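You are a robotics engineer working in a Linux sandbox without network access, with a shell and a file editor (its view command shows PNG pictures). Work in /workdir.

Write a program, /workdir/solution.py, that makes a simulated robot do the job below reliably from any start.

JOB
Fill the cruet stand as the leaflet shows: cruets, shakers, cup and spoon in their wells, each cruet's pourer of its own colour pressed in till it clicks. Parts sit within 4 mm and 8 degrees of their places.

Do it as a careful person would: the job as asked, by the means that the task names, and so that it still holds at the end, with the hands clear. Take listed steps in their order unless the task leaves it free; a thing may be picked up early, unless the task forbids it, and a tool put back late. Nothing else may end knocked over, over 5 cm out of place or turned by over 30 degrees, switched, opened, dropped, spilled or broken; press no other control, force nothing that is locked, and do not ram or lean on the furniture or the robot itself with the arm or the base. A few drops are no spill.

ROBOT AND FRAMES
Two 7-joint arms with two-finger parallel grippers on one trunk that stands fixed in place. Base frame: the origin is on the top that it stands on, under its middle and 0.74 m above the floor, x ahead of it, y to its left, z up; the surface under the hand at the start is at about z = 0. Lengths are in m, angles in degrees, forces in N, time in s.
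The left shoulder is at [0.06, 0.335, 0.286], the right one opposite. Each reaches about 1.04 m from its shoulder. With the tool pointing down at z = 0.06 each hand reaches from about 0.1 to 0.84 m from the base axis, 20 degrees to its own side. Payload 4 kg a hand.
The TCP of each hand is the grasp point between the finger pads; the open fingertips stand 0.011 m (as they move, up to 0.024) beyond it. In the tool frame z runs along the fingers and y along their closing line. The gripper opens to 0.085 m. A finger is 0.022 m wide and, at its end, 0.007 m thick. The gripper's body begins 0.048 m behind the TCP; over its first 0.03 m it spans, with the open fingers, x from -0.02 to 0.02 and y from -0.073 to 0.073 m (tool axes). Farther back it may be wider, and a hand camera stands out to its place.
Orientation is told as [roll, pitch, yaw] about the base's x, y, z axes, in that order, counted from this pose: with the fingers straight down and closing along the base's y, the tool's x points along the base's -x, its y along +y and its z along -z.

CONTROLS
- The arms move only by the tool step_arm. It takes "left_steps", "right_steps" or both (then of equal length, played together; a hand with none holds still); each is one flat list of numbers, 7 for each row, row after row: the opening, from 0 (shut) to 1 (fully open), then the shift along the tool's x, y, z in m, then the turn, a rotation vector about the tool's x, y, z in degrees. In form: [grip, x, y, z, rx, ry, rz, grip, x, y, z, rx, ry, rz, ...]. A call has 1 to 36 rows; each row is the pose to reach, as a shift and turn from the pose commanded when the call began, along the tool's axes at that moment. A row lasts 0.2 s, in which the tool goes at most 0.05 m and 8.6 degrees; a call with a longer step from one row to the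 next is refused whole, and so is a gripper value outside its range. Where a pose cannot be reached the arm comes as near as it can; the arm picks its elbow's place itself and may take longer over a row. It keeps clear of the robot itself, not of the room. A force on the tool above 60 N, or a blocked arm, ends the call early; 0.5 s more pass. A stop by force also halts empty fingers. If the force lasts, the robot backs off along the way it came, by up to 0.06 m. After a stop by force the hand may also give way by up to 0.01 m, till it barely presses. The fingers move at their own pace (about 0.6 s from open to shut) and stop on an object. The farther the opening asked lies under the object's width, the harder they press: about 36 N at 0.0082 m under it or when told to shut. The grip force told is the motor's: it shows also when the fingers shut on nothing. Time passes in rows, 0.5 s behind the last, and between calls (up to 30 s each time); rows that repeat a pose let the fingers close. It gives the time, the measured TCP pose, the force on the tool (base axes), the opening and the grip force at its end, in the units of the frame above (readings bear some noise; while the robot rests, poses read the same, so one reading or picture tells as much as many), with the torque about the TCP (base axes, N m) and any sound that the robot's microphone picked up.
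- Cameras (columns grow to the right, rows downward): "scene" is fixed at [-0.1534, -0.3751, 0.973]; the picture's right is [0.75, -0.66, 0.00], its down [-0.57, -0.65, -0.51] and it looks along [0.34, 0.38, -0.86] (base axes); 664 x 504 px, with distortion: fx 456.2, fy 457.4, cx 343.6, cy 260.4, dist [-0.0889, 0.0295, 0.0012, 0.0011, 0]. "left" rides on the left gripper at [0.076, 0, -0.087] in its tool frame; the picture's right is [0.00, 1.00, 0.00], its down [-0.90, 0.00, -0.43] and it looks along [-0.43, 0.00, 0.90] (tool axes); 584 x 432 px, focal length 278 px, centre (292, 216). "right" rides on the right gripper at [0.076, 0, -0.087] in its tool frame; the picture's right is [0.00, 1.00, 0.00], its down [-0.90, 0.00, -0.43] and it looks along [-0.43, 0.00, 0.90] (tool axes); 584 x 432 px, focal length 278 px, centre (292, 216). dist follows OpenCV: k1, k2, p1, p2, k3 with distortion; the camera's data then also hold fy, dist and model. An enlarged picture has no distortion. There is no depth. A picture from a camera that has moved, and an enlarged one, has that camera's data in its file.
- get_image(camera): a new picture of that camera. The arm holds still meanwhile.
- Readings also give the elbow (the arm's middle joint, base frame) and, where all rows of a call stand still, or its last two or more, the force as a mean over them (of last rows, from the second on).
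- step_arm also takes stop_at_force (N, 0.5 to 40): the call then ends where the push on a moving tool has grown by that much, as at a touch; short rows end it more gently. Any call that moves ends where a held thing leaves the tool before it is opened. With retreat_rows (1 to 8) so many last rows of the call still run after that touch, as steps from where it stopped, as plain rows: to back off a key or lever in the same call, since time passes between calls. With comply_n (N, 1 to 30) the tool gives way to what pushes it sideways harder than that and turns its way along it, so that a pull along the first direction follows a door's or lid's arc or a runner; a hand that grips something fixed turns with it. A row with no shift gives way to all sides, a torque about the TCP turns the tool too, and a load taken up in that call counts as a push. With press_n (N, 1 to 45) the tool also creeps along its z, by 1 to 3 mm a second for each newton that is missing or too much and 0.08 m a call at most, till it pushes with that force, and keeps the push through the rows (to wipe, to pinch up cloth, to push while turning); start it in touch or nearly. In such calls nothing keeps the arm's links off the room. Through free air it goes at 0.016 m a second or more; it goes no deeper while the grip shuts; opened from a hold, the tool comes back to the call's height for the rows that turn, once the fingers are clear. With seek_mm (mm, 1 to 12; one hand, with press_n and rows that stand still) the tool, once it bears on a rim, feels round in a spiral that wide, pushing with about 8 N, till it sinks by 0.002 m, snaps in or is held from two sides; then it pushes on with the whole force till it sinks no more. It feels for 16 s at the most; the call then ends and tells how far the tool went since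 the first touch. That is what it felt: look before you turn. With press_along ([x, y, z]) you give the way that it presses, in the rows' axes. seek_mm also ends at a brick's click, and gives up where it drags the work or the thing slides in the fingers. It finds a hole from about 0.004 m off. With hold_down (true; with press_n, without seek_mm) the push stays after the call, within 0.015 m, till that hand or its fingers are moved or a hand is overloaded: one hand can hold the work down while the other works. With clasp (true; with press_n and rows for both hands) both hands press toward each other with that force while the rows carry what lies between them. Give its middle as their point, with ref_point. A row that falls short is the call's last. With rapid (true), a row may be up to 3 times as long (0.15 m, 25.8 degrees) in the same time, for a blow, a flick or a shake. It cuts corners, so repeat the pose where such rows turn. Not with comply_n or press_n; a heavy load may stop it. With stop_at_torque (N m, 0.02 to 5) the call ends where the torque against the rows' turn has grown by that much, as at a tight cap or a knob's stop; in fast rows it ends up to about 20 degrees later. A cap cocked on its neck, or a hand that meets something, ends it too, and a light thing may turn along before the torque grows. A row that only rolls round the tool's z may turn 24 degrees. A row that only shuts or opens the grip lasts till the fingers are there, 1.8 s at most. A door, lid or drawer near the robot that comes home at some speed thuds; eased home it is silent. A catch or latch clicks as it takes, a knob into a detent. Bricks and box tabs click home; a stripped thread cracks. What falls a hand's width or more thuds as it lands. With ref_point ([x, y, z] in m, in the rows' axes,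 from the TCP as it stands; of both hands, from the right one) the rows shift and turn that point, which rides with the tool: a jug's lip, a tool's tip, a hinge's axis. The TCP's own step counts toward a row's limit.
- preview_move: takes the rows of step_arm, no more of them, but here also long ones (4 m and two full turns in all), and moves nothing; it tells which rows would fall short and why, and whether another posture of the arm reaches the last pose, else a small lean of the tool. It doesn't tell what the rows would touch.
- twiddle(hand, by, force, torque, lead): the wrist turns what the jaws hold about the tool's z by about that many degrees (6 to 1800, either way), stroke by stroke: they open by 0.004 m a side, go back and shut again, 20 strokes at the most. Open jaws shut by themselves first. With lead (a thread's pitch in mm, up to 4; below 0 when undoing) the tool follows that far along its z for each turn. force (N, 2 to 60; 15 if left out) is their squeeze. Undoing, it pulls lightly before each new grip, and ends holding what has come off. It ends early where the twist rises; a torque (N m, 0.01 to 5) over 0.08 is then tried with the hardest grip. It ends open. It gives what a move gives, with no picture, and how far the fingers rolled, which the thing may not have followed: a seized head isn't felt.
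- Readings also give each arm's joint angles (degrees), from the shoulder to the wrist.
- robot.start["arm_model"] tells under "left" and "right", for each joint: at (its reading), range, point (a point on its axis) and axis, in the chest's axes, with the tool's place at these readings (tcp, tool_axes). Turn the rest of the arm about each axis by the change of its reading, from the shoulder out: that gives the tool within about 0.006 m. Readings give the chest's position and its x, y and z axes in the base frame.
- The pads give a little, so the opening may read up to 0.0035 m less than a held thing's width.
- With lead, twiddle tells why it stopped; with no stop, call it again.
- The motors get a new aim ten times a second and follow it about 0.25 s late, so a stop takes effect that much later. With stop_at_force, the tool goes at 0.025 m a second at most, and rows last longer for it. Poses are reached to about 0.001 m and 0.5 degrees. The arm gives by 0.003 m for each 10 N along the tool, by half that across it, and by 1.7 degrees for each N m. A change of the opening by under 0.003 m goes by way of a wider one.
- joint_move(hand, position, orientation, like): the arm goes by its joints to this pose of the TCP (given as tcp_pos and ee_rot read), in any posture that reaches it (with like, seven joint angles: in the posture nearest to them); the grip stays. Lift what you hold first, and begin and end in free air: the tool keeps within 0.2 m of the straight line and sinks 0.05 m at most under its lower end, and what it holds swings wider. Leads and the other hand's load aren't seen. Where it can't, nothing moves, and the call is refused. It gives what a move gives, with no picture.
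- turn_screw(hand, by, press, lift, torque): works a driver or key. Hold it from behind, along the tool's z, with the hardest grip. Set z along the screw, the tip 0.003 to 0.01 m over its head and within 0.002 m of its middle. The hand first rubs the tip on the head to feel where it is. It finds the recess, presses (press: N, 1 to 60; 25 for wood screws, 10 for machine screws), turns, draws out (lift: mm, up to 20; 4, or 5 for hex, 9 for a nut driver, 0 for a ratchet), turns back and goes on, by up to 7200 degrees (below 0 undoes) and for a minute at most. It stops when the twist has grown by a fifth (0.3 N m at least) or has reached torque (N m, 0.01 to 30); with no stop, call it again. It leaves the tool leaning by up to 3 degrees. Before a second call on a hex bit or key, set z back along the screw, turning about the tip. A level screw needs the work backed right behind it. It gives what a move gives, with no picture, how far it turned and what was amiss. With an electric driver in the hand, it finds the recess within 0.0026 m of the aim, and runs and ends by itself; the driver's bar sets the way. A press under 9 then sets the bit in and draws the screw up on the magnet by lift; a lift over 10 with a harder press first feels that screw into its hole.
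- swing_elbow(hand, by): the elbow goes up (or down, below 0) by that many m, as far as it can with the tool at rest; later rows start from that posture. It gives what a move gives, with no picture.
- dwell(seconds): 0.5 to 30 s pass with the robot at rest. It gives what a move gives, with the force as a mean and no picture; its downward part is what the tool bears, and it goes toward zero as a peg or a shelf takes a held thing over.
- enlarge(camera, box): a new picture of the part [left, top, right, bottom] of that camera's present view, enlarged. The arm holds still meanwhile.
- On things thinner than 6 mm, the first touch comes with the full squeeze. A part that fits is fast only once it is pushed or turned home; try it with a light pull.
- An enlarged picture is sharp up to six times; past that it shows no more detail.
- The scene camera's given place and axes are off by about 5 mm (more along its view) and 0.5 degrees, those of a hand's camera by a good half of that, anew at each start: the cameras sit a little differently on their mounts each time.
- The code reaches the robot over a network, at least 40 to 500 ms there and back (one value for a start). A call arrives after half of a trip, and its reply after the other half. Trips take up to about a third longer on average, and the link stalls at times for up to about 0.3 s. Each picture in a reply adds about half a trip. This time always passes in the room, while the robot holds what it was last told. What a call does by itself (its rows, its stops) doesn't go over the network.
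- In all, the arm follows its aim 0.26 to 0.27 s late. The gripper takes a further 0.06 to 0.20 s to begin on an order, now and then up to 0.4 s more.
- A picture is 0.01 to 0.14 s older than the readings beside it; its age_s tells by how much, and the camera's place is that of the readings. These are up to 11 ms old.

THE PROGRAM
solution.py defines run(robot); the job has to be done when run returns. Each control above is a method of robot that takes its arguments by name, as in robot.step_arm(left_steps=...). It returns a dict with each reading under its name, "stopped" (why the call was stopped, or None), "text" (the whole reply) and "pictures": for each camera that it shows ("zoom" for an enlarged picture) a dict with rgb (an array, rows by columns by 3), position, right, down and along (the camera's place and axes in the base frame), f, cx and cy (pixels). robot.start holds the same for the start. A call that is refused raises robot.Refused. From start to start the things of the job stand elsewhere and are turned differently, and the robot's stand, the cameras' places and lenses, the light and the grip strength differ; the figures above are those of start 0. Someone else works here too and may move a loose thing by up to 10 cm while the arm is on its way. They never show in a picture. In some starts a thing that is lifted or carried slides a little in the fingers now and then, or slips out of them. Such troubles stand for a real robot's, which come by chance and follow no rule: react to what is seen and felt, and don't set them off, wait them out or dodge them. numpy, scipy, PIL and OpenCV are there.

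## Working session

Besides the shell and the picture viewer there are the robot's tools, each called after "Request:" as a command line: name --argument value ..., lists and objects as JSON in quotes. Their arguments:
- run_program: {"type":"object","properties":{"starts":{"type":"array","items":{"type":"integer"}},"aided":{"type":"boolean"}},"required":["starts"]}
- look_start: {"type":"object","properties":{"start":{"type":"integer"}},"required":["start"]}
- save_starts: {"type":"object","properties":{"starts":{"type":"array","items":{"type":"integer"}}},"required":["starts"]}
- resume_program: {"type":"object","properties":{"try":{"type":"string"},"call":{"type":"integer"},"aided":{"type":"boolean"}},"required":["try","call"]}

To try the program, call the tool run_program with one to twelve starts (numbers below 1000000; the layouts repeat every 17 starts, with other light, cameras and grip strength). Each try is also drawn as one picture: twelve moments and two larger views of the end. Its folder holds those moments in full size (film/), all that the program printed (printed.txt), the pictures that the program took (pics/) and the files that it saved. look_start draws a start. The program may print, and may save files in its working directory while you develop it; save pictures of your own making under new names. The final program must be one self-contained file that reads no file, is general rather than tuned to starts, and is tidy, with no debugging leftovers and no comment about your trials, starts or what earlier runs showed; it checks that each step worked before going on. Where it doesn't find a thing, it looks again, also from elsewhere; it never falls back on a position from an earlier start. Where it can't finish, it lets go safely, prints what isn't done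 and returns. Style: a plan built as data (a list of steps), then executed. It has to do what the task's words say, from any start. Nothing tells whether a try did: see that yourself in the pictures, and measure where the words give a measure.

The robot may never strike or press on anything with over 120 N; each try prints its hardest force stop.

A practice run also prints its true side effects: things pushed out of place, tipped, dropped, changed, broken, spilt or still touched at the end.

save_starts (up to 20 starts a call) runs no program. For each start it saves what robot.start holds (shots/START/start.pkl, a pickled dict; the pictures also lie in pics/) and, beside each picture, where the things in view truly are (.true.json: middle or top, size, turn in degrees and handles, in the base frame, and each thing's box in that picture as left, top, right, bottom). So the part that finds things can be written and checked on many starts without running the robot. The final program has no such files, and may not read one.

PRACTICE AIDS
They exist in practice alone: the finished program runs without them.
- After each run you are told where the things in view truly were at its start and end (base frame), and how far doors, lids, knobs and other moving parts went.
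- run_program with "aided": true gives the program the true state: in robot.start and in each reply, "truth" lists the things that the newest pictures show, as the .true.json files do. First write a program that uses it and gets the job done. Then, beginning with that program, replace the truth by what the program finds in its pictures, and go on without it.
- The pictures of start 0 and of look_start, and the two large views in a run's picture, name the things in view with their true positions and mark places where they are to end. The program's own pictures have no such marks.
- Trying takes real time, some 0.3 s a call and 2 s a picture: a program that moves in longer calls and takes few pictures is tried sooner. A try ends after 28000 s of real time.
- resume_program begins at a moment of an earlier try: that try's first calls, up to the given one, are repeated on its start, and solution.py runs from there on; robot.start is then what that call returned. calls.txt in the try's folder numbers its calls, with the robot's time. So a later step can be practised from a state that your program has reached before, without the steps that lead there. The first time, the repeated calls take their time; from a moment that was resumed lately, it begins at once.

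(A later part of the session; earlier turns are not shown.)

```bash
cd /workdir && cat dev/p6_move.py dev/p7_plan.py
```

```text
# ---------------------------------------------------------------- moving

class Mishap(Exception):
    """Something went otherwise than planned; the step may be tried again."""


class Refusal(Mishap):
    """The robot would not do what it was told, and has not moved."""


class Room:
    """What is known of the walls and of the things on the table."""

    def __init__(self):
        self.things, self.fixtures = {}, TRUNK
        self.bounds = np.array([[0.0, -0.435], [0.68, 0.8]])
        self.unseen_height = 0.27

    def without(self, *names):
        return [thing for name, thing in self.things.items() if name not in names]

    def gaps(self, points, things, most=0.07):
        walls = np.minimum(points[..., 1] - self.bounds[0, 1], self.bounds[1, 0] - points[..., 0])
        return np.minimum(clearance(points, things, most), walls)

    def around(self, place, reach):
        return np.clip(place[:2] + np.array([[-reach], [reach]]), self.bounds[0] + 5 * MM, self.bounds[1] - 5 * MM)

    def hand_gaps(self, tools, spheres, things):
        """For each tool pose, the least clearance of these spheres of the tool's frame."""
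        points = carry(tools, spheres[:, :3])
        gaps = np.minimum(self.gaps(points, things), points[..., 2] - self.unseen_height)
        if points[..., 0].min() < 0.2:
            gaps = np.minimum(gaps, capsule_gaps(points, self.fixtures) - 9 * MM)
        return (gaps - spheres[:, 3]).min(-1)


def capsule_gaps(points, capsules):
    """Distance from points (..., n, 3) to the nearest of some capsules (..., k, 7)."""
    starts, spans = capsules[..., :3], capsules[..., 3:6] - capsules[..., :3]
    lengths = np.sum(spans ** 2, -1)[..., None, :]
    along = points @ np.swapaxes(spans, -1, -2) - np.sum(starts * spans, -1)[..., None, :]
    squares = (norm(points)[..., None] ** 2 - 2 * points @ np.swapaxes(starts, -1, -2) + norm(starts)[..., None, :] ** 2)
    shares = np.clip(along / lengths, 0, 1)
    return (np.sqrt(np.abs(squares - shares * (2 * along - shares * lengths))) - capsules[..., None, :, 6]).min(-1)


class Arm:
    """One arm with its gripper and camera: what it can reach, and its moves."""
    BULK_BEADS = beads(BULK)
    WAY_MARGIN = 18 * MM

    def __init__(self, robot, hand, readings, room):
        self.robot, self.hand, self.readings, self.room = robot, hand, readings, room
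        self.kinematics = Kinematics(robot.start, hand)
        self.lens = Lens(robot.start["pictures"][hand], self.tool)
        self.random = np.random.default_rng(0)
        self.opening, self.load, self.partner = FULL_OPENING, None, None
        self.parking, self.parked_body = None, None
        room.fixtures = np.vstack([room.fixtures, self.body()[:1]])

    def reading(self, name):
        return np.array(self.readings[f"{self.hand}_{name}"], float)

    @property
    def tool(self):
        spin = Rotation.from_euler("xyz", self.reading("ee_rot"), degrees=True).as_matrix()
        return frame(self.reading("tcp_pos"), spin @ DOWN)

    @property
    def posture(self):
        return self.reading("joint angles")

    @property
    def width(self):
        return float(np.clip(self.reading("width"), 0, FULL_OPENING))

    @property
    def held(self):
        """The load, which is kept in the tool's frame, where it now is."""
        return self.load.at(self.tool @ self.load.pose)

    @property
    def parked(self):
        return bool(apart(self.tool, self.parking[0])[0] < 0.02)

    def body(self, q=None):
        tool = self.tool if q is None else self.kinematics.forward(q)[2]
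        return np.vstack([self.kinematics.capsules(self.posture if q is None else q), placed(tool, BULK)])

    def spheres(self):
        """The hand and its load."""
        hand = hand_beads(self.width)
        return hand if self.load is None else np.vstack([hand, np.pad(self.load.skin, ((0, 0), (0, 1)))])

    def link_gaps(self, joints, tools, things, partner_body):
        """For each skeleton, the room that the arm has to spare against the things, the walls and the robot."""
        links = (joints[:, 1:4, None] + np.diff(joints, axis=1)[:, 1:, None] * np.linspace(0, 1, 8)[:, None]).reshape(-1, 24, 3)
        radii = np.repeat(Kinematics.LINK_RADII[1:], 8)
        margins = np.repeat([20 * MM, 20 * MM, 6 * MM], 8)
        room = (self.room.gaps(links, things, 0.12) - radii - margins)[:, 2:].min(1)
        points, radii = np.hstack([links, carry(tools, self.BULK_BEADS[:, :3])]), np.append(radii, self.BULK_BEADS[:, 3])
        upper_arm = np.concatenate([joints[:, 1:2], joints[:, 2:3], np.full((len(joints), 1, 1), radii[0])], -1)
        return np.minimum.reduce([room, (capsule_gaps(points, partner_body[1:]) - radii).min(1) - 25 * MM,
                                  (capsule_gaps(points[:, 15:], upper_arm) - radii[15:]).min(1) - 20 * MM,
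                                  (capsule_gaps(links, self.room.fixtures) - radii[:24])[:, 3:].min(1) - 12 * MM])

    def posture_for(self, tools, things, near=None):
        """The cost and the best posture in which to begin a short way through these tool poses, or None."""
        kinematics = self.kinematics
        if not kinematics.may_reach(np.array(tools)).all():
            return None
        first = q = kinematics.postures(tools[0])
        costs = np.abs(q - (self.posture if near is None else near)).max(1, initial=0) / 70
        for i, tool in enumerate(tools):
            if not len(q):
                return None
            q, before = kinematics.follow(q, tool, 2) if i else q, q
            joints, poses = kinematics.skeleton(q)
            slack, gaps = kinematics.slack(q), self.link_gaps(joints, poses, things, self.partner.parked_body)
            costs = costs + (np.maximum(22 - slack, 0) / 8 + np.maximum(0.035 - gaps, 0) / 0.02
                             + 4 * (0.71 - joints[:, 2, 2])) / len(tools)
            turning = apart(tools[i - 1], tool)[1] if i else 0
            good = (slack > 4) & (gaps > 0) & (np.abs(q - before).max(1) < 30 + turning)
            first, q, costs = first[good], q[good], costs[good]
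        return (costs.min(), first[costs.argmin()]) if len(q) else None

    def route(self, goal, skipped):
        """Postures from here to the goal such that the joints may go straight from each to the next."""
        kinematics, things, start = self.kinematics, self.room.without(), self.posture
        spheres, partner = self.spheres(), self.partner.body()

        def spare(q):
            joints, tools = kinematics.skeleton(q)
            return np.stack([self.room.hand_gaps(tools, spheres, things) - self.WAY_MARGIN,
                             self.link_gaps(joints, tools, things, partner)], 1)

        def raised(q, height):
            for _ in range(3):
                tool = kinematics.forward(q)[2]
                lowest = (carry(tool, spheres[:, :3])[:, 2] - spheres[:, 3]).min()
                q = kinematics.follow(q, shifted(tool, EZ * min(height - lowest, 0.12))) if lowest < height else q
            return q

        heights = (0.15, 0.2, 0.26, 0.32, 0.09, 0.0) if self.load is None else (0.07, 0.11, 0.155, 0.2, 0.26, 0.0)
        ends = np.minimum(spare(np.array([start, goal])), 0) - 2 * MM
        for attempt in range(skipped, 250):
            height = heights[attempt] if attempt < len(heights) else self.random.uniform(0.14, 0.36)
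            way = [start, raised(start, height), raised(goal, height), goal]
            if attempt >= len(heights):
                middle = (way[1] + way[2]) / 2 + self.random.normal(0, min(10 + attempt / 3, 45), 7)
                way.insert(2, raised(middle, height))
            if kinematics.slack(np.array(way[1:-1])).min() < 3:
                continue
            way = [way[0]] + [b for a, b in zip(way, way[1:]) if np.abs(b - a).max() > 1e-3]
            steps = np.vstack([np.linspace(a, b, int(np.abs(b - a).max() / 2.5) + 2) for a, b in zip(way, way[1:])] or [start])
            gone = np.append(0, np.cumsum(np.abs(np.diff(steps, axis=0)).max(1)))[:, None]
            least = np.minimum(np.minimum(ends[0] + 0.3 * MM * gone, ends[1] + 0.3 * MM * (gone[-1] - gone)), 0)
            if all((spare(steps[i::4]) > least[i::4]).all() for i in range(min(4, len(steps)))):
                return way
        raise Mishap(f"no clear way for the {self.hand} arm")

    def order(self, control, **arguments):
        try:
            reply = getattr(self.robot, control)(**arguments)
        except self.robot.Refused as refusal:
            raise Refusal(f"{control} was refused: {refusal}") from None
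        self.readings.update(reply)
        if self.load is not None and self.width < 3 * MM:
            lost, self.load = self.held, None
            self.room.things[lost.name] = lost.at(shifted(lost.pose, -EZ * lost.low[2]))
            raise Mishap(f"the {lost.name} slipped out of the fingers")
        return reply

    def travel(self, tool, posture):
        """Go to a tool pose in free air by the joints, with the other arm out of the way."""
        if tool is not self.parking[0]:
            self.partner.park()
        for skipped, stride in ((0, 45), (0, 20), (3, 30), (6, 20)):
            way = self.route(posture, skipped)
            stops = [q for a, b in zip(way, way[1:]) for q in np.linspace(a, b, int(np.abs(b - a).max() / stride) + 2)[1:]]
            with contextlib.suppress(Refusal):
                for q in stops[:-1]:
                    self.swing(self.kinematics.forward(q)[2], q)
                self.swing(tool, posture)
                self.order("dwell", seconds=0.5)
                return
        raise Mishap(f"the {self.hand} arm finds no way")

    def swing(self, tool, posture):
        angles = Rotation.from_matrix(tool[:3, :3] @ DOWN).as_euler("xyz", degrees=True)
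        reply = self.order("joint_move", hand=self.hand, position=tool[:3, 3].tolist(),
                           orientation=angles.tolist(), like=posture.tolist())
        if reply["stopped"]:
            self.order("dwell", seconds=0.6)
            raise Mishap(f"the {self.hand} arm stopped on its way: {reply['stopped']}")

    def rows(self, rows, **options):
        rows = np.column_stack([np.full(len(rows), self.opening / FULL_OPENING), rows])
        return self.order("step_arm", **{f"{self.hand}_steps": rows.ravel().tolist()}, **options)

    def move(self, tool, pace=0.02, **options):
        """Go straight to a nearby tool pose."""
        step = inverse(self.tool) @ tool
        row = np.append(step[:3, 3], np.degrees(to_vector(step[:3, :3])))
        count = int(min(max(norm(row[:3]) / pace, norm(row[3:]) / 7), 32)) + 1
        return self.rows(np.minimum(np.arange(1, count + 3) / count, 1)[:, None] * row, **options)

    def rise(self, height, pace=5 * MM, force=15):
        """Go straight up, or down if the height is below 0, till a touch of this force."""
        return self.move(shifted(self.tool, EZ * height), pace, stop_at_force=force)

    def arrive(self, tool):
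        """Go straight to a nearby tool pose in free air, closely."""
        for _ in range(3):
            distance, turning = apart(self.tool, tool)
            if distance < 0.35 * MM and turning < 0.25:
                return
            self.move(tool)
        if apart(self.tool, tool)[0] > 3 * MM:
            raise Mishap(f"the {self.hand} arm falls short")

    def set_opening(self, width):
        self.opening = min(width, FULL_OPENING)
        if abs(self.opening - self.width) > 2 * MM:
            self.rows(np.zeros((1, 6)))
            self.order("dwell", seconds=0.5)

    def park(self):
        if not self.parked:
            self.travel(*self.parking)

    def picture(self, of=None, spare=1.35):
        """A view through the hand's camera; enlarged round some points, if they are given."""
        body = np.vstack([TRUNK, self.partner.body(), self.kinematics.capsules(self.posture)[:3],
                          placed(self.tool, np.vstack([finger_capsules(self.width), PALM]))])
        if of is None:
            if self.load is not None:
                ends, girth = self.load.shape.skin[:, 2], norm(self.load.shape.skin[:, :2]).max()
                body = np.vstack([body, placed(self.held.pose, np.array([[0, 0, 0, 0, 0, ends.max(), girth]]))])
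            return View(self.robot.get_image(camera=self.hand)["pictures"][self.hand], self.lens, self.tool, body)
        pixels = self.lens.pixels(self.tool, of)
        size = self.lens.size * np.clip(spare * np.max(np.ptp(pixels, axis=0) / self.lens.size), 0.25, 1)
        corner = np.clip((pixels.min(0) + pixels.max(0) - size) / 2, 0, self.lens.size - size)
        box = np.rint(np.append(corner, corner + size)).astype(int).tolist()
        return View(self.robot.enlarge(camera=self.hand, box=box)["pictures"]["zoom"], self.lens, self.tool, body)


# ---------------------------------------------------------------- choosing grasps and viewpoints

# Where a shape may be held, in mm and degrees: the height on its axis, its width there, how far the
# fingertips go past that point, the slants of the tool from the axis, and a cost.
HOLDS = {
    CRUET: [(112, 26.2, 9, (0,), 0), (112, 26.2, 9, (15,), 1.5), (113, 26.2, 7, (30, 45), 2),
            (62, 44, 11, (45, 60, 75, 90, 105, 125), 1.5)],
    POURER: [(22, 26.8, 6.5, (0, 15), 0), (21, 26.8, 5, (30, 60), 0.3), (20, 26.8, 3, (45,), 0.6),
             (22, 26.8, 6, (75, 90), 0.3), (22, 26.8, 3, (60, 90), 2), (46, 7.6, 5, (0, 30, 60, 90), 7),
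             (20, 26.8, 4, (120, 150), 1)],
    SHAKER: [(54, 35, 12, (0, 15), 0), (50, 35, 8, (30, 60, 75, 90), 0.2), (50, 35, 6, (45,), 0.3),
             (25, 35, 6, (90, 110), 1.5), (20, 35, 7, (135,), 1)],
    CUP: [(52, 57.6, 14, (0, 15), 0), (51, 57.6, 11, (30, 45, 60, 75, 90), 0.3), (18, 50, 10, (110, 135), 1)],
    SPOON: [(68, 14, 3, (45, 60), 0), (72, 14, 4, (75, 90, 110, 130), 0), (58, 14, 2, (37,), 0.5), (45, 14, 4, (75, 90), 1),
            (74, 14, 1.8, (90,), 2), (45, 14, 1.8, (90,), 3),
            (110.5, 45, 6, (15, 22, 30), 1), (110.5, 45, 8, (45, 60, 90), 1), (110.5, 45, 3.5, (45, 60, 75, 90), 2.5)],
}
FINGER_ROOM, RELEASE_ROOM = 12 * MM, 9 * MM
BACK_OFF, LIFT = 50 * MM, 45 * MM
EASY = 10
ROLLS = frame(0 * EX, turn(EZ, np.arange(0, 360, 15)))
Grasp = collections.namedtuple("Grasp", "tool width cost")
Pick = collections.namedtuple("Pick", "cost arm grasp posture rest", defaults=[None])
Place = collections.namedtuple("Place", "cost goal posture")


def grasps(shape):
    """Tool poses in a part's frame; a round part's may be rolled about its axis."""
    for height, width, bite, slants, cost in HOLDS[shape]:
        for slant, flip, roll in itertools.product(slants, (0, 180), (-90, 90) if shape is SPOON else (0,)):
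            tool = frame(EZ * height * MM, turn(EZ, roll) @ turn(EY, slant) @ DOWN @ turn(EZ, flip))
            yield Grasp(tool @ frame(EZ * (bite * MM - fingertip(width * MM))), width * MM, cost)


def backed(tool, distance=BACK_OFF):
    return tool @ frame(-EZ * distance)


def rolled(shape, pose):
    """The poses in which a part looks the same, but for a label."""
    return pose[None] if shape is SPOON else pose @ ROLLS


class Planner:
    """Chooses how a part is taken and put, by the room that hand and arm have."""

    def __init__(self, room, arms, failures=()):
        self.room, self.arms, self.failures = room, arms, failures

    def hand_costs(self, tools, sweeps):
        """The cost of each tool pose, by its slant and by the tightest of some (poses, spheres, things)."""
        costs = (angle(tools[:, :3, 2], -EZ) / 50) ** 2
        gaps = np.where(costs < 3.4, 1.0, -1.0)
        for poses, spheres, things in sweeps:
            if (alive := gaps > 0).any():
                gaps[alive] = np.minimum(gaps[alive], self.room.hand_gaps(poses[alive], spheres, things))
        return np.where(gaps > 0, costs + (np.maximum(7 - gaps / MM, 0) / 3) ** 2 + 2 * np.maximum(2 - gaps / MM, 0), np.inf)

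    def pick_costs(self, part, grasp):
        """The grasp at every roll that the part allows, and what each costs."""
        up = part.pose[2, :3]
        rolls = rolled(part.shape, flat(0, 0, 0 if part.shape is SPOON else np.degrees(np.arctan2(up[1], up[0]))))
        tools, others = part.pose @ rolls @ grasp.tool, self.room.without(part.name)
        shut, spread = hand_beads(grasp.width), hand_beads(grasp.width + FINGER_ROOM)
        costs = self.hand_costs(tools, [(tools, shut, others)] + [(backed(tools, d), spread, others) for d in (0, 0.025, BACK_OFF)]
                                + [(shifted(tools, EZ * rise), shut, others) for rise in (LIFT / 2, LIFT)])
        if part.shape is CRUET:
            costs += (norm(tools[:, :2, 3] - part.centre[:2]) / (25 * MM)) ** 2
        for failed in self.failures:
            costs += 4 * ((norm(tools[:, :3, 3] - failed[:3, 3]) < 10 * MM) & (angle(tools[:, :3, 2], failed[:3, 2]) < 12)
                          & (np.abs(tools[:, :3, 1] @ failed[:3, 1]) > 0.9))
        return rolls @ grasp.tool, costs

    def place_costs(self, part, grasp, goal, mates):
        """The goal at every roll that the part allows, and what it costs to put the part there in this grasp."""
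        goals = rolled(part.shape, goal)
        tools = goals @ grasp.tool
        others = self.room.without(part.name, *(set(mates) - {"stand"}))
        strangers = self.room.without(part.name, *mates)
        column = np.vstack([part.at(goal).skin + EZ * rise for rise in (3 * MM, LIFT / 2, LIFT)])
        if clearance(column, strangers).min() < 2 * MM:
            return goals, np.full(len(goals), np.inf)
        shut, spread = hand_beads(grasp.width), hand_beads(grasp.width + RELEASE_ROOM)
        return goals, self.hand_costs(tools, [(backed(tools, d), spread, others) for d in (0, 0.025, BACK_OFF)]
                                      + [(shifted(tools, EZ * rise), shut, others) for rise in (0, LIFT / 2, LIFT)])

    @staticmethod
    def cheapest(costs, solve, count=4):
        """Of the first few workable choices by these costs, the cheapest in all: (cost, index, posture)."""
        solved = ((costs[i] + found[0], i, found[1]) for i in np.argsort(costs)[:np.isfinite(costs).sum()] if (found := solve(i)))
        return min(itertools.islice(solved, count), key=lambda entry: entry[0], default=None)

    def pick(self, arm, part, grasp, tools, costs):
        others = self.room.without(part.name)

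        def solve(i):
            tool = part.pose @ tools[i]
            return arm.posture_for([backed(tool), tool, shifted(tool, EZ * LIFT)], others)

        best = self.cheapest(costs, solve)
        return best and Pick(best[0], arm, grasp._replace(tool=tools[best[1]]), best[2])

    def place(self, arm, part, grasp, goals, costs, near=None):
        others = self.room.without(part.name)

        def solve(i):
            tool = goals[i] @ grasp.tool
            return arm.posture_for([shifted(tool, EZ * LIFT), tool, backed(tool)], others, near)

        best = self.cheapest(costs, solve)
        return best and Place(best[0], goals[best[1]], best[2])

    def transfer(self, part, goal, mates, picks):
        """The best pick after which the part can be put at the goal, or None; picks remembers work done."""
        choices = []
        for number, grasp in enumerate(grasps(part.shape)):
            if number not in picks:
                picks[number] = self.pick_costs(part, grasp)
            if np.isfinite(picks[number][1]).any():
                places = self.place_costs(part, grasp, goal, mates)
                choices.append((grasp.cost + picks[number][1].min() + places[1].min(), number, grasp, places))
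        best = None
        for (least, number, grasp, places), arm in itertools.product(sorted(choices), self.arms):
            if least + 2 > (best.cost if best else 1e9):
                break
            if (number, arm) not in picks:
                picks[number, arm] = self.pick(arm, part, grasp, *picks[number])
            if (pick := picks[number, arm]) and (place := self.place(arm, part, grasp, *places, pick.posture)):
                if not best or grasp.cost + pick.cost + place.cost < best.cost:
                    best = pick._replace(cost=grasp.cost + pick.cost + place.cost)
        return best

    def way(self, part, goal, mates, later=None):
        """The best pick towards the goal, with the rest that the part needs in between if any, or None.

        With a later planner, the part is only set aside for now, to where that one can take it from.
        """
        picks, ways = {}, []
        if not later and (pick := self.transfer(part, goal, mates, picks)):
            if pick.cost < EASY:
                return pick
            ways.append(pick)
        for rest in self.rests(part):
            if first := self.transfer(part, rest, [], picks):
                second = (later or self).transfer(part.at(rest), goal, mates, {})
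                ways.append(first._replace(cost=first.cost + (second.cost if second else 40) - 2, rest=rest))
                if len(ways) > 20 or second and second.cost < EASY - 3 + len(ways) / 2:
                    break
        return min(ways, key=lambda way: way.cost, default=None)

    def rests(self, part, count=5):
        """Poses in which the part may be set down at a free spot, the upright ones first."""
        others = self.room.without(part.name)
        obstacles = [thing for thing in others if thing.shape not in (BOARD, DRYING_BOARD)]
        spots = grid(np.arange(0.14, 0.56, 0.02), np.arange(-0.36, 0.5, 0.02), [0])
        foot = ring(8) * (70 * MM if part.shape is SPOON else 30 * MM)
        floors = ground(spots[:, None] + np.vstack([foot, foot / 2]), others)
        spots[:, 2] = floors[:, 0]
        headroom = self.room.gaps(spots + EZ * 0.09, others) + clearance(spots + EZ * 0.09, obstacles)
        costs = norm((spots[:, :2] - [0.38, np.clip(part.centre[1], -0.25, 0.25)]) * [1.5, 1]) - 4 * headroom
        crowded = clearance(spots[:, None] + EZ * 25 * MM + foot, obstacles).min(1) < 20 * MM
        costs[(np.ptp(floors, axis=1) > 0) | (floors[:, 0] > 15 * MM) | crowded] = np.inf
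        chosen = []
        while len(chosen) < count and np.isfinite(costs).any():
            chosen.append(spots[costs.argmin()])
            costs[norm(spots - chosen[-1]) < 0.11] = np.inf
        if part.shape is SPOON:
            groups = [leaning((82.2,), 30)]
        else:
            groups = [np.eye(3)[None], leaning((84.5 if part.shape is CUP else 90,), 45)]
        for spins, spot in itertools.product(groups, chosen):
            for spin in spins:
                guess = part.at(frame(spot, spin) @ frame(-part.shape.centre))
                yield shifted(guess.pose, EZ * (spot[2] - guess.skin[:, 2].min()))


ATTITUDES = np.vstack([(turn(EZ, side) @ turn(EY, lean) @ turn(EZ, -side)) @ turn(EZ, np.arange(0, 360, 30)) @ DOWN
                       for lean, side in [(0, 0)] + list(itertools.product((14, 28), range(0, 360, 45)))])
SIGHT = unit([-0.24, 0, 1])


def viewpoint(arm, target, points, distance, earlier, wish=None):
    """A tool pose and posture from which the camera shows the points well, unlike the earlier views, or None."""
    sights = ATTITUDES @ SIGHT
    eyes = target - distance * sights
    tools = frame(eyes - ATTITUDES @ arm.lens.mount[:3, 3], ATTITUDES)
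    things = arm.room.without()
    hiders = [thing for thing in things if thing.distance(target[None])[0] > 3 * MM]
    probes = points[:, None] + (eyes[:, None] - points)[:, :, None] * np.linspace(0.06, 0.6, 10)[:, None]
    hidden = ((clearance(probes, hiders, MM) < 0) | (capsule_gaps(probes, arm.body()[:1]) < 0)).any(2).mean(1)
    costs = (norm(tools[:, :3, 3] - arm.tool[:3, 3]) / 0.25 + 5 * hidden + (np.abs(angle(sights, -EZ) - 28) / 20) ** 2
             + angle(ATTITUDES[:, :, 0], arm.tool[:3, 0]) / 70 + angle(ATTITUDES[:, :, 2], -EZ) / 40)
    for view in earlier:
        costs += (np.maximum(42 - angle(sights, target - view.pose[:3, 3]), 0) / 10) ** 2
    costs += wish(tools, sights) if wish else 0
    costs[arm.room.hand_gaps(tools, arm.spheres(), things) < 22 * MM] = np.inf
    best = Planner.cheapest(costs, lambda i: arm.posture_for([tools[i]], things))
    return best and (tools[best[1]], best[2])
```

```bash
cd /workdir && cat dev/p8_job.py
```

```text
# ---------------------------------------------------------------- the job

POURERS = {tone + " pourer": cruet for cruet, tone in CRUETS.items()}
SHAKERS = ["salt shaker", "pepper shaker"]
ORDER = [*CRUETS, *POURERS, *SHAKERS, "cup", "spoon"]
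PLAN = [
    ("survey", ORDER),
    ("make_room", ORDER),
    ("seat", CRUETS),
    ("face_labels", CRUETS),
    ("seat", POURERS),
    ("seat", SHAKERS),
    ("seat", ["cup"]),
    ("seat", ["spoon"]),
    ("inspect", ORDER),
]

# Tool places as x, y, z and forward lean.
PARKS = {"left": (0.40, 0.40, 0.56, 25), "right": (0.40, -0.32, 0.56, 25)}
OVERVIEWS = {"left": [(0.48, 0.45, 0.43, 0), (0.33, 0.5, 0.42, 15), (0.33, 0.15, 0.42, 15), (0.48, 0.08, 0.43, 0)],
             "right": [(0.48, -0.32, 0.43, 0), (0.33, -0.34, 0.42, 15), (0.33, -0.12, 0.42, 15), (0.48, -0.05, 0.43, 0)]}
PLUG, LABEL_SLACK = 14 * MM, 4
TAPS = np.array([0, 1.4, -1.4, 2.8, -2.8, 4.2, -4.2]) * MM
TRIES = 7


def overhead(x, y, z, lean, yaw=180):
    return frame((x, y, z), turn(EY, -lean) @ turn(EZ, yaw) @ DOWN)


def median_colour(views, points):
    return np.median(np.vstack([colour(sample(view.rgb, view.project(points)))[view.sees(points)] for view in views]), 0)


class Job:
    """The steps of the plan, and what they know of the table."""

    def __init__(self, robot):
        self.room, readings = Room(), dict(robot.start)
        self.things = self.room.things
        self.arms = [Arm(robot, hand, readings, self.room) for hand in HANDS]
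        for arm, partner in zip(self.arms, self.arms[::-1]):
            arm.partner, arm.parked_body = partner, np.repeat(arm.body()[:1], 2, 0)
        for arm in self.arms:
            tool = overhead(*PARKS[arm.hand])
            arm.parking = tool, arm.posture_for([tool], [])[1]
            arm.parked_body = arm.body(arm.parking[1])
        self.furniture, parts = all_things()
        self.parts = {part.name: part for part in parts}
        self.planner = Planner(self.room, self.arms, [])
        self.seated, self.label_errors, self.rounds = set(), {}, 0

    # ---- where things belong

    def seat_of(self, name, things=None):
        """The pose that a part is to end in, and the things that it goes into."""
        things = things or self.things
        if name in POURERS:
            return things[POURERS[name]].pose @ frame(EZ * (CRUET.height - PLUG)), [POURERS[name]]
        x, y = np.array(WELLS.get(name, SLOT)[:2]) * MM
        return things["stand"].pose @ flat(x, y, 0, WELL_FLOOR * MM), ["stand"]

    def loose(self, *excepted):
        return [thing for thing in self.room.without(*self.seated, *excepted) if thing.name in self.parts]

    def later(self, name):
        """A planner for the table as it will be when this part's turn comes, and the part's seat."""
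        room = copy.copy(self.room)
        room.things = dict(self.things)
        for earlier in ORDER[:ORDER.index(name)]:
            room.things[earlier] = self.parts[earlier].at(self.seat_of(earlier, room.things)[0])
        return Planner(room, self.arms, self.planner.failures), self.seat_of(name, room.things)

    # ---- looking

    def overview(self):
        """Pictures of the whole table by both hands; each round takes them from other places."""
        ahead, lower, yaw = [(0, 0, 180), (-0.04, 0.07, 140), (0.03, 0.05, 220)][self.rounds % 3]
        self.rounds += 1
        views = []
        for arm in sorted(self.arms, key=lambda arm: arm.parked):
            for x, y, z, lean in OVERVIEWS[arm.hand]:
                tool = overhead(x + ahead, y, z - lower, lean, yaw)
                if found := arm.posture_for([tool], self.room.without()):
                    arm.travel(tool, found[1])
                    views.append(arm.picture())
        return views

    def view_from(self, arms, thing, distance, earlier, wish=None):
        """Bring the first of these arms that can to a good place for looking at a thing."""
        points = (thing.skin[::len(thing.skin) // 8] + thing.centre) / 2 + EZ * 15 * MM
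        for arm in arms:
            if spot := viewpoint(arm, thing.centre, points, distance, earlier, wish):
                arm.travel(*spot)
                return arm
        raise Mishap(f"no place to look at the {thing.name} from")

    def nearest_arms(self, thing):
        return sorted(self.arms, key=lambda arm: abs(norm((thing.centre - arm.kinematics.shoulder)[:2]) - 0.35) + 0.2 * arm.parked)

    def calibrate(self, views):
        """Learn from the stand how each camera sits on its hand and how it shows colours."""
        for arm in sorted(self.arms, key=lambda arm: arm.parked):
            for yaw, distance in ((180, 0.44), (90, 0.32), (-90, 0.35)):
                self.view_from([arm], self.things["stand"], distance, [],
                               lambda tools, _: angle(tools[:, :3, 0], turn(EZ, yaw) @ -EX) / 8)
                views.append(arm.picture())
        for arm in self.arms * 2:
            own = [view for view in views if view.lens is arm.lens]
            self.things["stand"] = fit(self.things["stand"], own, leeway(10, 0, 0, 3),
                                       np.array([12, 8, 5, 3, 2, 1, 1]) * MM, lens=arm.lens)
        for view in views:
            view.mask()
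        wood = carry(self.things["stand"].pose, grid(np.linspace(-130, 130, 40), [-70, -12, -8, 72], [STAND_TOP + 0.5]) * MM)
        for arm in self.arms:
            arm.lens.balance(median_colour([view for view in views if view.lens is arm.lens], wood))

    def search(self, names, views):
        """Find these parts anywhere on the table."""
        for name in names:
            self.things.pop(name, None)
        found = find_parts([self.parts[name] for name in names], views, self.room.without(), self.room.around(0 * EX, 1.0))
        self.things.update((part.name, part) for part in found)

    def move_stand(self, stand):
        change = stand.pose @ inverse(self.things["stand"].pose)
        self.things.update((name, self.things[name].at(change @ self.things[name].pose)) for name in self.seated)
        self.things["stand"] = stand

    def check_stand(self, views):
        """Whether the stand is where it was taken to be; else it is sought anew."""
        others = self.room.without("stand")
        stand = fit(self.things["stand"], views, leeway(3, 0, 0, 1), NEAR_SEARCH, others)
        if stayed := support(stand, views, others) > FAINT:
            self.move_stand(stand)
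        else:
            self.move_stand(find_furniture(stand, self.overview(), self.room.without("stand", *self.seated))[1])
        return stayed

    def sitting(self, name, views):
        """The part in its seat if the pictures show it there, else None."""
        goal, others = self.seat_of(name)[0], self.room.without(name)
        roll = 0 if name == "spoon" else heading(self.things[name].pose) - heading(goal)
        ideal = self.parts[name].at(goal @ flat(0, 0, roll))
        part = fit(ideal, views, leeway(1.5, 2, 2, 4 * (name == "spoon")), NEAR_SEARCH[2:], others)
        distance, turning = apart(*(frame(thing.centre, thing.pose[:3, :3]) for thing in (ideal, part)))
        if distance < 3.5 * MM and turning < 7 and support(part, views, others) > FAINT:
            return part
        return None

    def refresh(self, views, near):
        """Bring the loose neighbours of a part up to date."""
        for thing in self.loose(near.name):
            others = self.room.without(thing.name)
            good = [view for view in views if view.sees(thing.skin).mean() > 0.8]
            if norm(thing.centre - near.centre) < 0.2 and len(good) > 1:
                worth, found = settle(thing, good, others)
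                if worth < CLEAR:
                    worth, found = by_worth([(worth, found), find_part(thing, views, others, self.room.around(thing.centre, 0.14))])
                if worth > CLEAR:
                    self.things[thing.name] = found

    def look_closely(self, part):
        """Pictures that show the part plainly, which is then known where it is; or none."""
        others, views = self.room.without(part.name), []
        for needed in (None, CLEAR, 0.22, FAINT):
            arm = self.view_from(self.nearest_arms(part), part, 0.26, views)
            views = views[-4:] + [arm.picture(), arm.picture(part.skin, 1.8)]
            if needed is None:
                continue
            if norm(part.pose[:3, 3] - self.seat_of(part.name)[0][:3, 3]) < 0.02 and (found := self.sitting(part.name, views)):
                self.things[part.name] = found
                return views
            worth, found = polish(part, views, others)
            if worth < CLEAR + 0.08:
                worth, found = by_worth([(worth, found), find_part(part, views, others, self.room.around(part.centre, 0.16))])
            if worth > FAINT:
                shift, part = norm(found.centre - part.centre), found
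                self.things[part.name] = part
                if worth > needed and shift < 0.02:
                    if part.shape is CRUET:
                        self.things[part.name] = labelled(part, views, others)[0]
                    self.refresh(views[::2], part)
                    return views
        return []

    def look(self, name):
        """Pictures of a part from close by; where it is not found, the whole table is searched."""
        for attempt in range(3):
            if attempt or name not in self.things:
                self.search([name], self.overview())
            if name in self.things and (views := self.look_closely(self.things[name])):
                return views
        raise Mishap(f"the {name} is not to be found")

    # ---- handling

    def measure_load(self, arm):
        """Find how the load sits in the fingers, where it may have slid or pivoted."""
        tool, others = arm.tool, self.room.without()
        pads = carry(tool, EZ[None] * (fingertip(arm.width) - 5 * MM))[0]

        def fitted(held, view, reaches):
            shifts = np.vstack([tool[:3, :3], np.zeros((3, 3))]) * [4 * MM, 0.5 * MM, 4 * MM]
            turns = np.vstack([np.cross(tool[:3, :3].T, held.centre - pads).T, tool[:3, :3]]) * np.radians([1, 5, 1])
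            held = fit(held, [view], np.hstack([shifts, turns]), reaches, others)
            return support(held, [view], others), held

        held, view = arm.held, arm.picture(arm.held.skin, 1.5)
        best = by_worth(fitted(held, view, reaches) for reaches in (NEAR_SEARCH[2:], NEAR_SEARCH))
        if best[0] < CLEAR + 0.08:
            view = arm.picture(held.skin, 10)
            guesses = [frame(pads - EZ * slide, turn(tool[:3, 1], pivot)) @ shifted(held.pose, -pads)
                       for pivot in (0, -8, 8, -18, 18, -30, 30, -45, 45, -60, 60, -80, 80) for slide in (0, 7 * MM, 15 * MM)]
            rival = by_worth(fitted(held.at(pose), view, NEAR_SEARCH) for pose in guesses)
            if rival[0] > 1.15 * fitted(best[1], view, FINE_SEARCH)[0]:
                best = rival
        if best[0] > FAINT:
            arm.load = held.at(inverse(tool) @ best[1].pose)

    def take(self, part, pick, views):
        """Grip a part and lift it."""
        arm, grasp, others = pick.arm, pick.grasp, self.room.without(part.name)
        arm.set_opening(grasp.width + FINGER_ROOM)
        arm.travel(backed(part.pose @ grasp.tool), pick.posture)
        view = arm.picture(part.skin, 1.5)
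        found = fit(part, views + [view], leeway(1, 1, 1, 1), FINE_SEARCH, others)
        if support(found, [view], others) < 0.4 * support(found, views, others) and view.sees(part.skin, others).mean() > 0.3:
            raise Mishap(f"the {part.name} is not where it was")
        tool = found.pose @ grasp.tool
        arm.arrive(backed(tool, BACK_OFF - 10 * MM))
        arm.move(tool, pace=4 * MM, stop_at_force=5)
        if reached := apart(arm.tool, tool)[0] < 3 * MM:
            arm.set_opening(0)
        if not reached or abs(arm.width - grasp.width) > 4.5 * MM:
            self.planner.failures.append(tool)
            arm.set_opening(grasp.width + FINGER_ROOM)
            arm.move(backed(arm.tool), pace=0.01)
            raise Mishap(f"the fingers missed the {part.name}")
        del self.things[part.name]
        self.seated.discard(part.name)
        missed = local(tool, arm.tool[:3, 3]) * [1, 0, 1]
        arm.load = part.at(frame(-missed) @ inverse(grasp.tool))
        arm.rise(LIFT)
        self.measure_load(arm)

    def choose_place(self, arm, rest, to_seat):
        """Where to put the load as it is now held: a place, and the things that it goes into there."""
        part, grasp = arm.load, Grasp(inverse(arm.load.pose), arm.width, 0)
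        if to_seat:
            goal, mates = self.seat_of(part.name)
            goals, costs = self.planner.place_costs(part, grasp, goal, mates)
            if part.shape is CRUET:
                twist = np.abs(wrap(heading(goals) - heading(goal)))
                costs = costs + 4 * (twist > 1) + twist / 20
            if (place := self.planner.place(arm, part, grasp, goals, costs)) and (rest is None or place.cost < EASY):
                return place, mates
        for pose in itertools.chain([] if rest is None else [rest], self.planner.rests(arm.held)):
            if place := self.planner.place(arm, part, grasp, *self.planner.place_costs(part, grasp, pose, [])):
                return place, []
        raise Mishap(f"no room to put the {part.name}")

    def lower(self, arm, goal, depth):
        """Lower the load to a goal that lies so deep in its seat; whether it got there, and clicked if it has to."""
        tool, clicks = goal @ inverse(arm.load.pose), arm.load.name in POURERS and depth > 0
        down, heard = (tool[:3, :3].T @ -EZ).tolist(), []

        def sinks(height, pace, force):
            heard.append(arm.rise(tool[2, 3] + height - arm.tool[2, 3], pace, force).get("heard"))
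            return arm.tool[2, 3] - tool[2, 3] < max(depth - 5 * MM, 8 * MM)

        arm.arrive(shifted(tool, EZ * (depth + 5 * MM)))
        if depth and arm.load.shape is SPOON:
            for aside in TAPS:
                arm.arrive(shifted(tool, EZ * (depth + 4 * MM) + goal[:3, 1] * aside))
                if sinks(depth - 7 * MM, 0.6 * MM, 2.5):
                    return sinks(-6 * MM, 1.2 * MM, 3)
                arm.rise(3 * MM)
            return False
        home = sinks(-8 * MM, 2 * MM, 12 if clicks else 5)
        if depth and not home:
            heard.append(arm.rows(np.zeros((3, 6)), press_n=8, seek_mm=5, press_along=down).get("heard"))
            home = "snap" in heard or sinks(-8 * MM, 2 * MM, 8)
        if clicks and home and "snap" not in heard:
            heard.append(arm.rows(np.zeros((10, 6)), press_n=30, press_along=down).get("heard"))
        return home and ("snap" in heard or not clicks)

    def let_go(self, arm):
        part, arm.load = arm.held, None
        self.things[part.name] = part
        arm.set_opening(arm.width + RELEASE_ROOM)
        arm.move(backed(arm.tool), pace=8 * MM)

    def put(self, arm, rest, to_seat=True):
        """Put the load in its seat or, where that cannot be done as it is held, down; whether it is seated."""
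        name, misses = arm.load.name, 0
        for _ in range(6):
            place, mates = self.choose_place(arm, rest, to_seat and misses < 2)
            hover = shifted(place.goal @ inverse(arm.load.pose), EZ * LIFT)
            arm.travel(hover, place.posture)
            goal, depth = place.goal, 0
            if mates:
                roll = inverse(self.seat_of(name)[0]) @ goal
                if not self.check_stand([arm.picture()]):
                    continue
                goal, depth = self.seat_of(name)[0] @ roll, PLUG if name in POURERS else (STAND_TOP - WELL_FLOOR) * MM
            self.measure_load(arm)
            distance, turning = apart(hover, shifted(goal @ inverse(arm.load.pose), EZ * LIFT))
            if distance > 12 * MM or turning > 7:
                continue
            if self.lower(arm, goal, depth) or not mates:
                self.let_go(arm)
                return bool(mates)
            arm.rise(hover[2, 3] - arm.tool[2, 3])
            misses += 1
        raise Mishap(f"the {name} could not be put down")

    def free_hands(self):
        """After a mishap: set down what is held, and lift the hands clear. A hand opens only after a touch."""
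        for arm in self.arms:
            for _ in range(3):
                with contextlib.suppress(Mishap):
                    if arm.load is not None:
                        self.put(arm, None, to_seat=False)
            with contextlib.suppress(Mishap):
                if arm.load is not None and arm.rise(-arm.held.low[2] - 10 * MM, 8 * MM, 4)["stopped"]:
                    self.let_go(arm)
                if arm.tool[2, 3] < 0.2:
                    arm.rise(40 * MM)

    def set_aside(self, name):
        """Move a part to a free spot from which it can be taken in its turn; whether there was a way."""
        views = self.look(name)
        planner, seat = self.later(name)
        if way := self.planner.way(self.things[name], *seat, planner):
            self.take(self.things[name], way, views)
            self.put(way.arm, way.rest, to_seat=False)
        return bool(way)

    def clear_round(self, name):
        """Set aside the nearest loose thing by a part or by its seat."""
        points = np.vstack([self.things[name].skin, self.parts[name].at(self.seat_of(name)[0]).skin])
        near = sorted((thing.distance(points).min(), thing.name) for thing in self.loose(name))
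        if not any(self.set_aside(neighbour) for distance, neighbour in near if distance < 0.1):
            raise Mishap(f"no way to take the {name}")

    def bring(self, name, may_wait):
        """One go at seating a part; False if it had better wait for the others of its step."""
        views = self.look(name)
        way = self.planner.way(self.things[name], *self.seat_of(name))
        if may_wait and (way is None or way.cost > EASY):
            return False
        if way is None:
            self.clear_round(name)
            return True
        self.take(self.things[name], way, views)
        if self.put(way.arm, way.rest):
            if not (part := self.sitting(name, [way.arm.picture(self.things[name].skin)])):
                raise Mishap(f"the {name} does not show in its seat")
            self.things[name] = part
            self.seated.add(name)
        return True

    # ---- the steps

    def survey(self, names):
        for arm in self.arms:
            arm.move(shifted(arm.tool, EZ * max(0.4 - arm.tool[2, 3], 0)), pace=0.03)
        views = self.overview()
        table = grid(np.linspace(0.1, 0.5, 30), np.linspace(-0.4, 0.45, 50), [0])
        for arm in self.arms:
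            own = [view for view in views if view.lens is arm.lens]
            arm.lens.balance(median_colour(own, table) - np.mean(TONES["table"][:2], 0), doubt=2)
        for thing in self.furniture:
            self.things[thing.name] = find_furniture(thing, views, self.room.without())[1]
        self.room.bounds[:, 1] = table_ends(views)
        self.room.bounds[1, 0], self.room.unseen_height = self.things["leaflet"].high[0], 0.19
        self.calibrate(views)
        for thing in self.furniture[1:]:
            self.things[thing.name] = find_furniture(thing, views, self.room.without(thing.name))[1]
        self.search(names, views)
        for _ in range(2):
            if missing := [name for name in names if name not in self.things]:
                self.search(missing, self.overview())
        self.room.unseen_height = 0

    def make_room(self, names):
        """Set aside what lies on the stand, or so near it that it could not be taken once the stand fills."""
        for name in names:
            if name in self.things and self.things["stand"].distance(self.things[name].skin).min() < 0.08:
                planner, seat = self.later(name)
                way = planner.way(self.things[name], *seat)
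                if way is None or way.cost > 2 * EASY:
                    self.attempt(self.set_aside, name)

    def seat(self, names):
        queue = collections.deque((name, 0) for name in names if name not in POURERS or POURERS[name] in self.seated)
        while queue:
            name, tries = queue.popleft()
            if name not in self.seated and tries < TRIES:
                waits = self.attempt(self.bring, name, tries == 0 and len(queue) > 0) is False
                (queue.append if waits else queue.appendleft)((name, tries + 1))

    def face_labels(self, names):
        """Read the labels from the stand's front, and put anew each cruet whose label is turned away."""
        for _ in range(4):
            self.attempt(self.read_labels, [name for name in names if name in self.seated])
            askew = [name for name, error in self.label_errors.items() if abs(error) > LABEL_SLACK]
            if not askew:
                return
            self.seated -= set(askew)
            self.seat(askew)

    def stand_views(self, sides):
        """Pictures of the stand and what is in it, from these directions of its own frame."""
        stand, views = self.things["stand"], []
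        contents = np.vstack([stand.skin] + [self.things[name].skin for name in self.seated])
        for side in sides:
            way = stand.pose[:3, :3] @ unit(side)
            arm = self.view_from(self.nearest_arms(stand), stand.at(shifted(stand.pose, EZ * 0.05)), 0.3, views,
                                 lambda _, sights: angle(sights, -way) / 6)
            views += [arm.picture(), arm.picture(contents, 1.05)]
        if not self.check_stand(views):
            raise Mishap("the stand has been moved")
        return views

    def read_labels(self, names):
        views = self.stand_views([(-0.3, -1, 1.2), (0.3, -1, 1.2)])
        for name in names:
            cruet = labelled(self.sitting(name, views) or self.things[name], views, self.room.without(name))[0]
            self.things[name] = cruet
            self.label_errors[name] = wrap(heading(cruet.pose) - heading(self.things["stand"].pose))

    def inspect(self, names):
        """Look the filled stand over, and seat again what does not show in its seat."""
        for _ in range(2):
            views = self.attempt(self.stand_views, [(-0.5, -1, 2), (0.5, -1, 2), (0, 1, 2)])
            if views:
                self.seated -= {name for name in self.seated if not self.sitting(name, views)}
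            if views and self.seated == set(names):
                return
            self.seat([name for name in names if name not in self.seated])

    def attempt(self, action, *arguments):
        try:
            return action(*arguments)
        except Mishap as mishap:
            print(mishap)
            self.free_hands()
            return None

    def finish(self):
        """Leave the hands empty and clear, and tell what is not done."""
        self.free_hands()
        for arm in self.arms:
            self.attempt(arm.park)
        undone = [f"the {name} is not in its place" for name in ORDER if name not in self.seated]
        undone += [f"the label of the {name} is turned away" for name, error in self.label_errors.items() if abs(error) > 8]
        print("Not done: " + "; ".join(undone) + "." if undone else "The cruet stand is filled.")


def run(robot):
    job = Job(robot)
    try:
        for step, names in PLAN:
            getattr(job, step)(names)
    except Mishap as mishap:
        print(mishap)
    job.finish()
```

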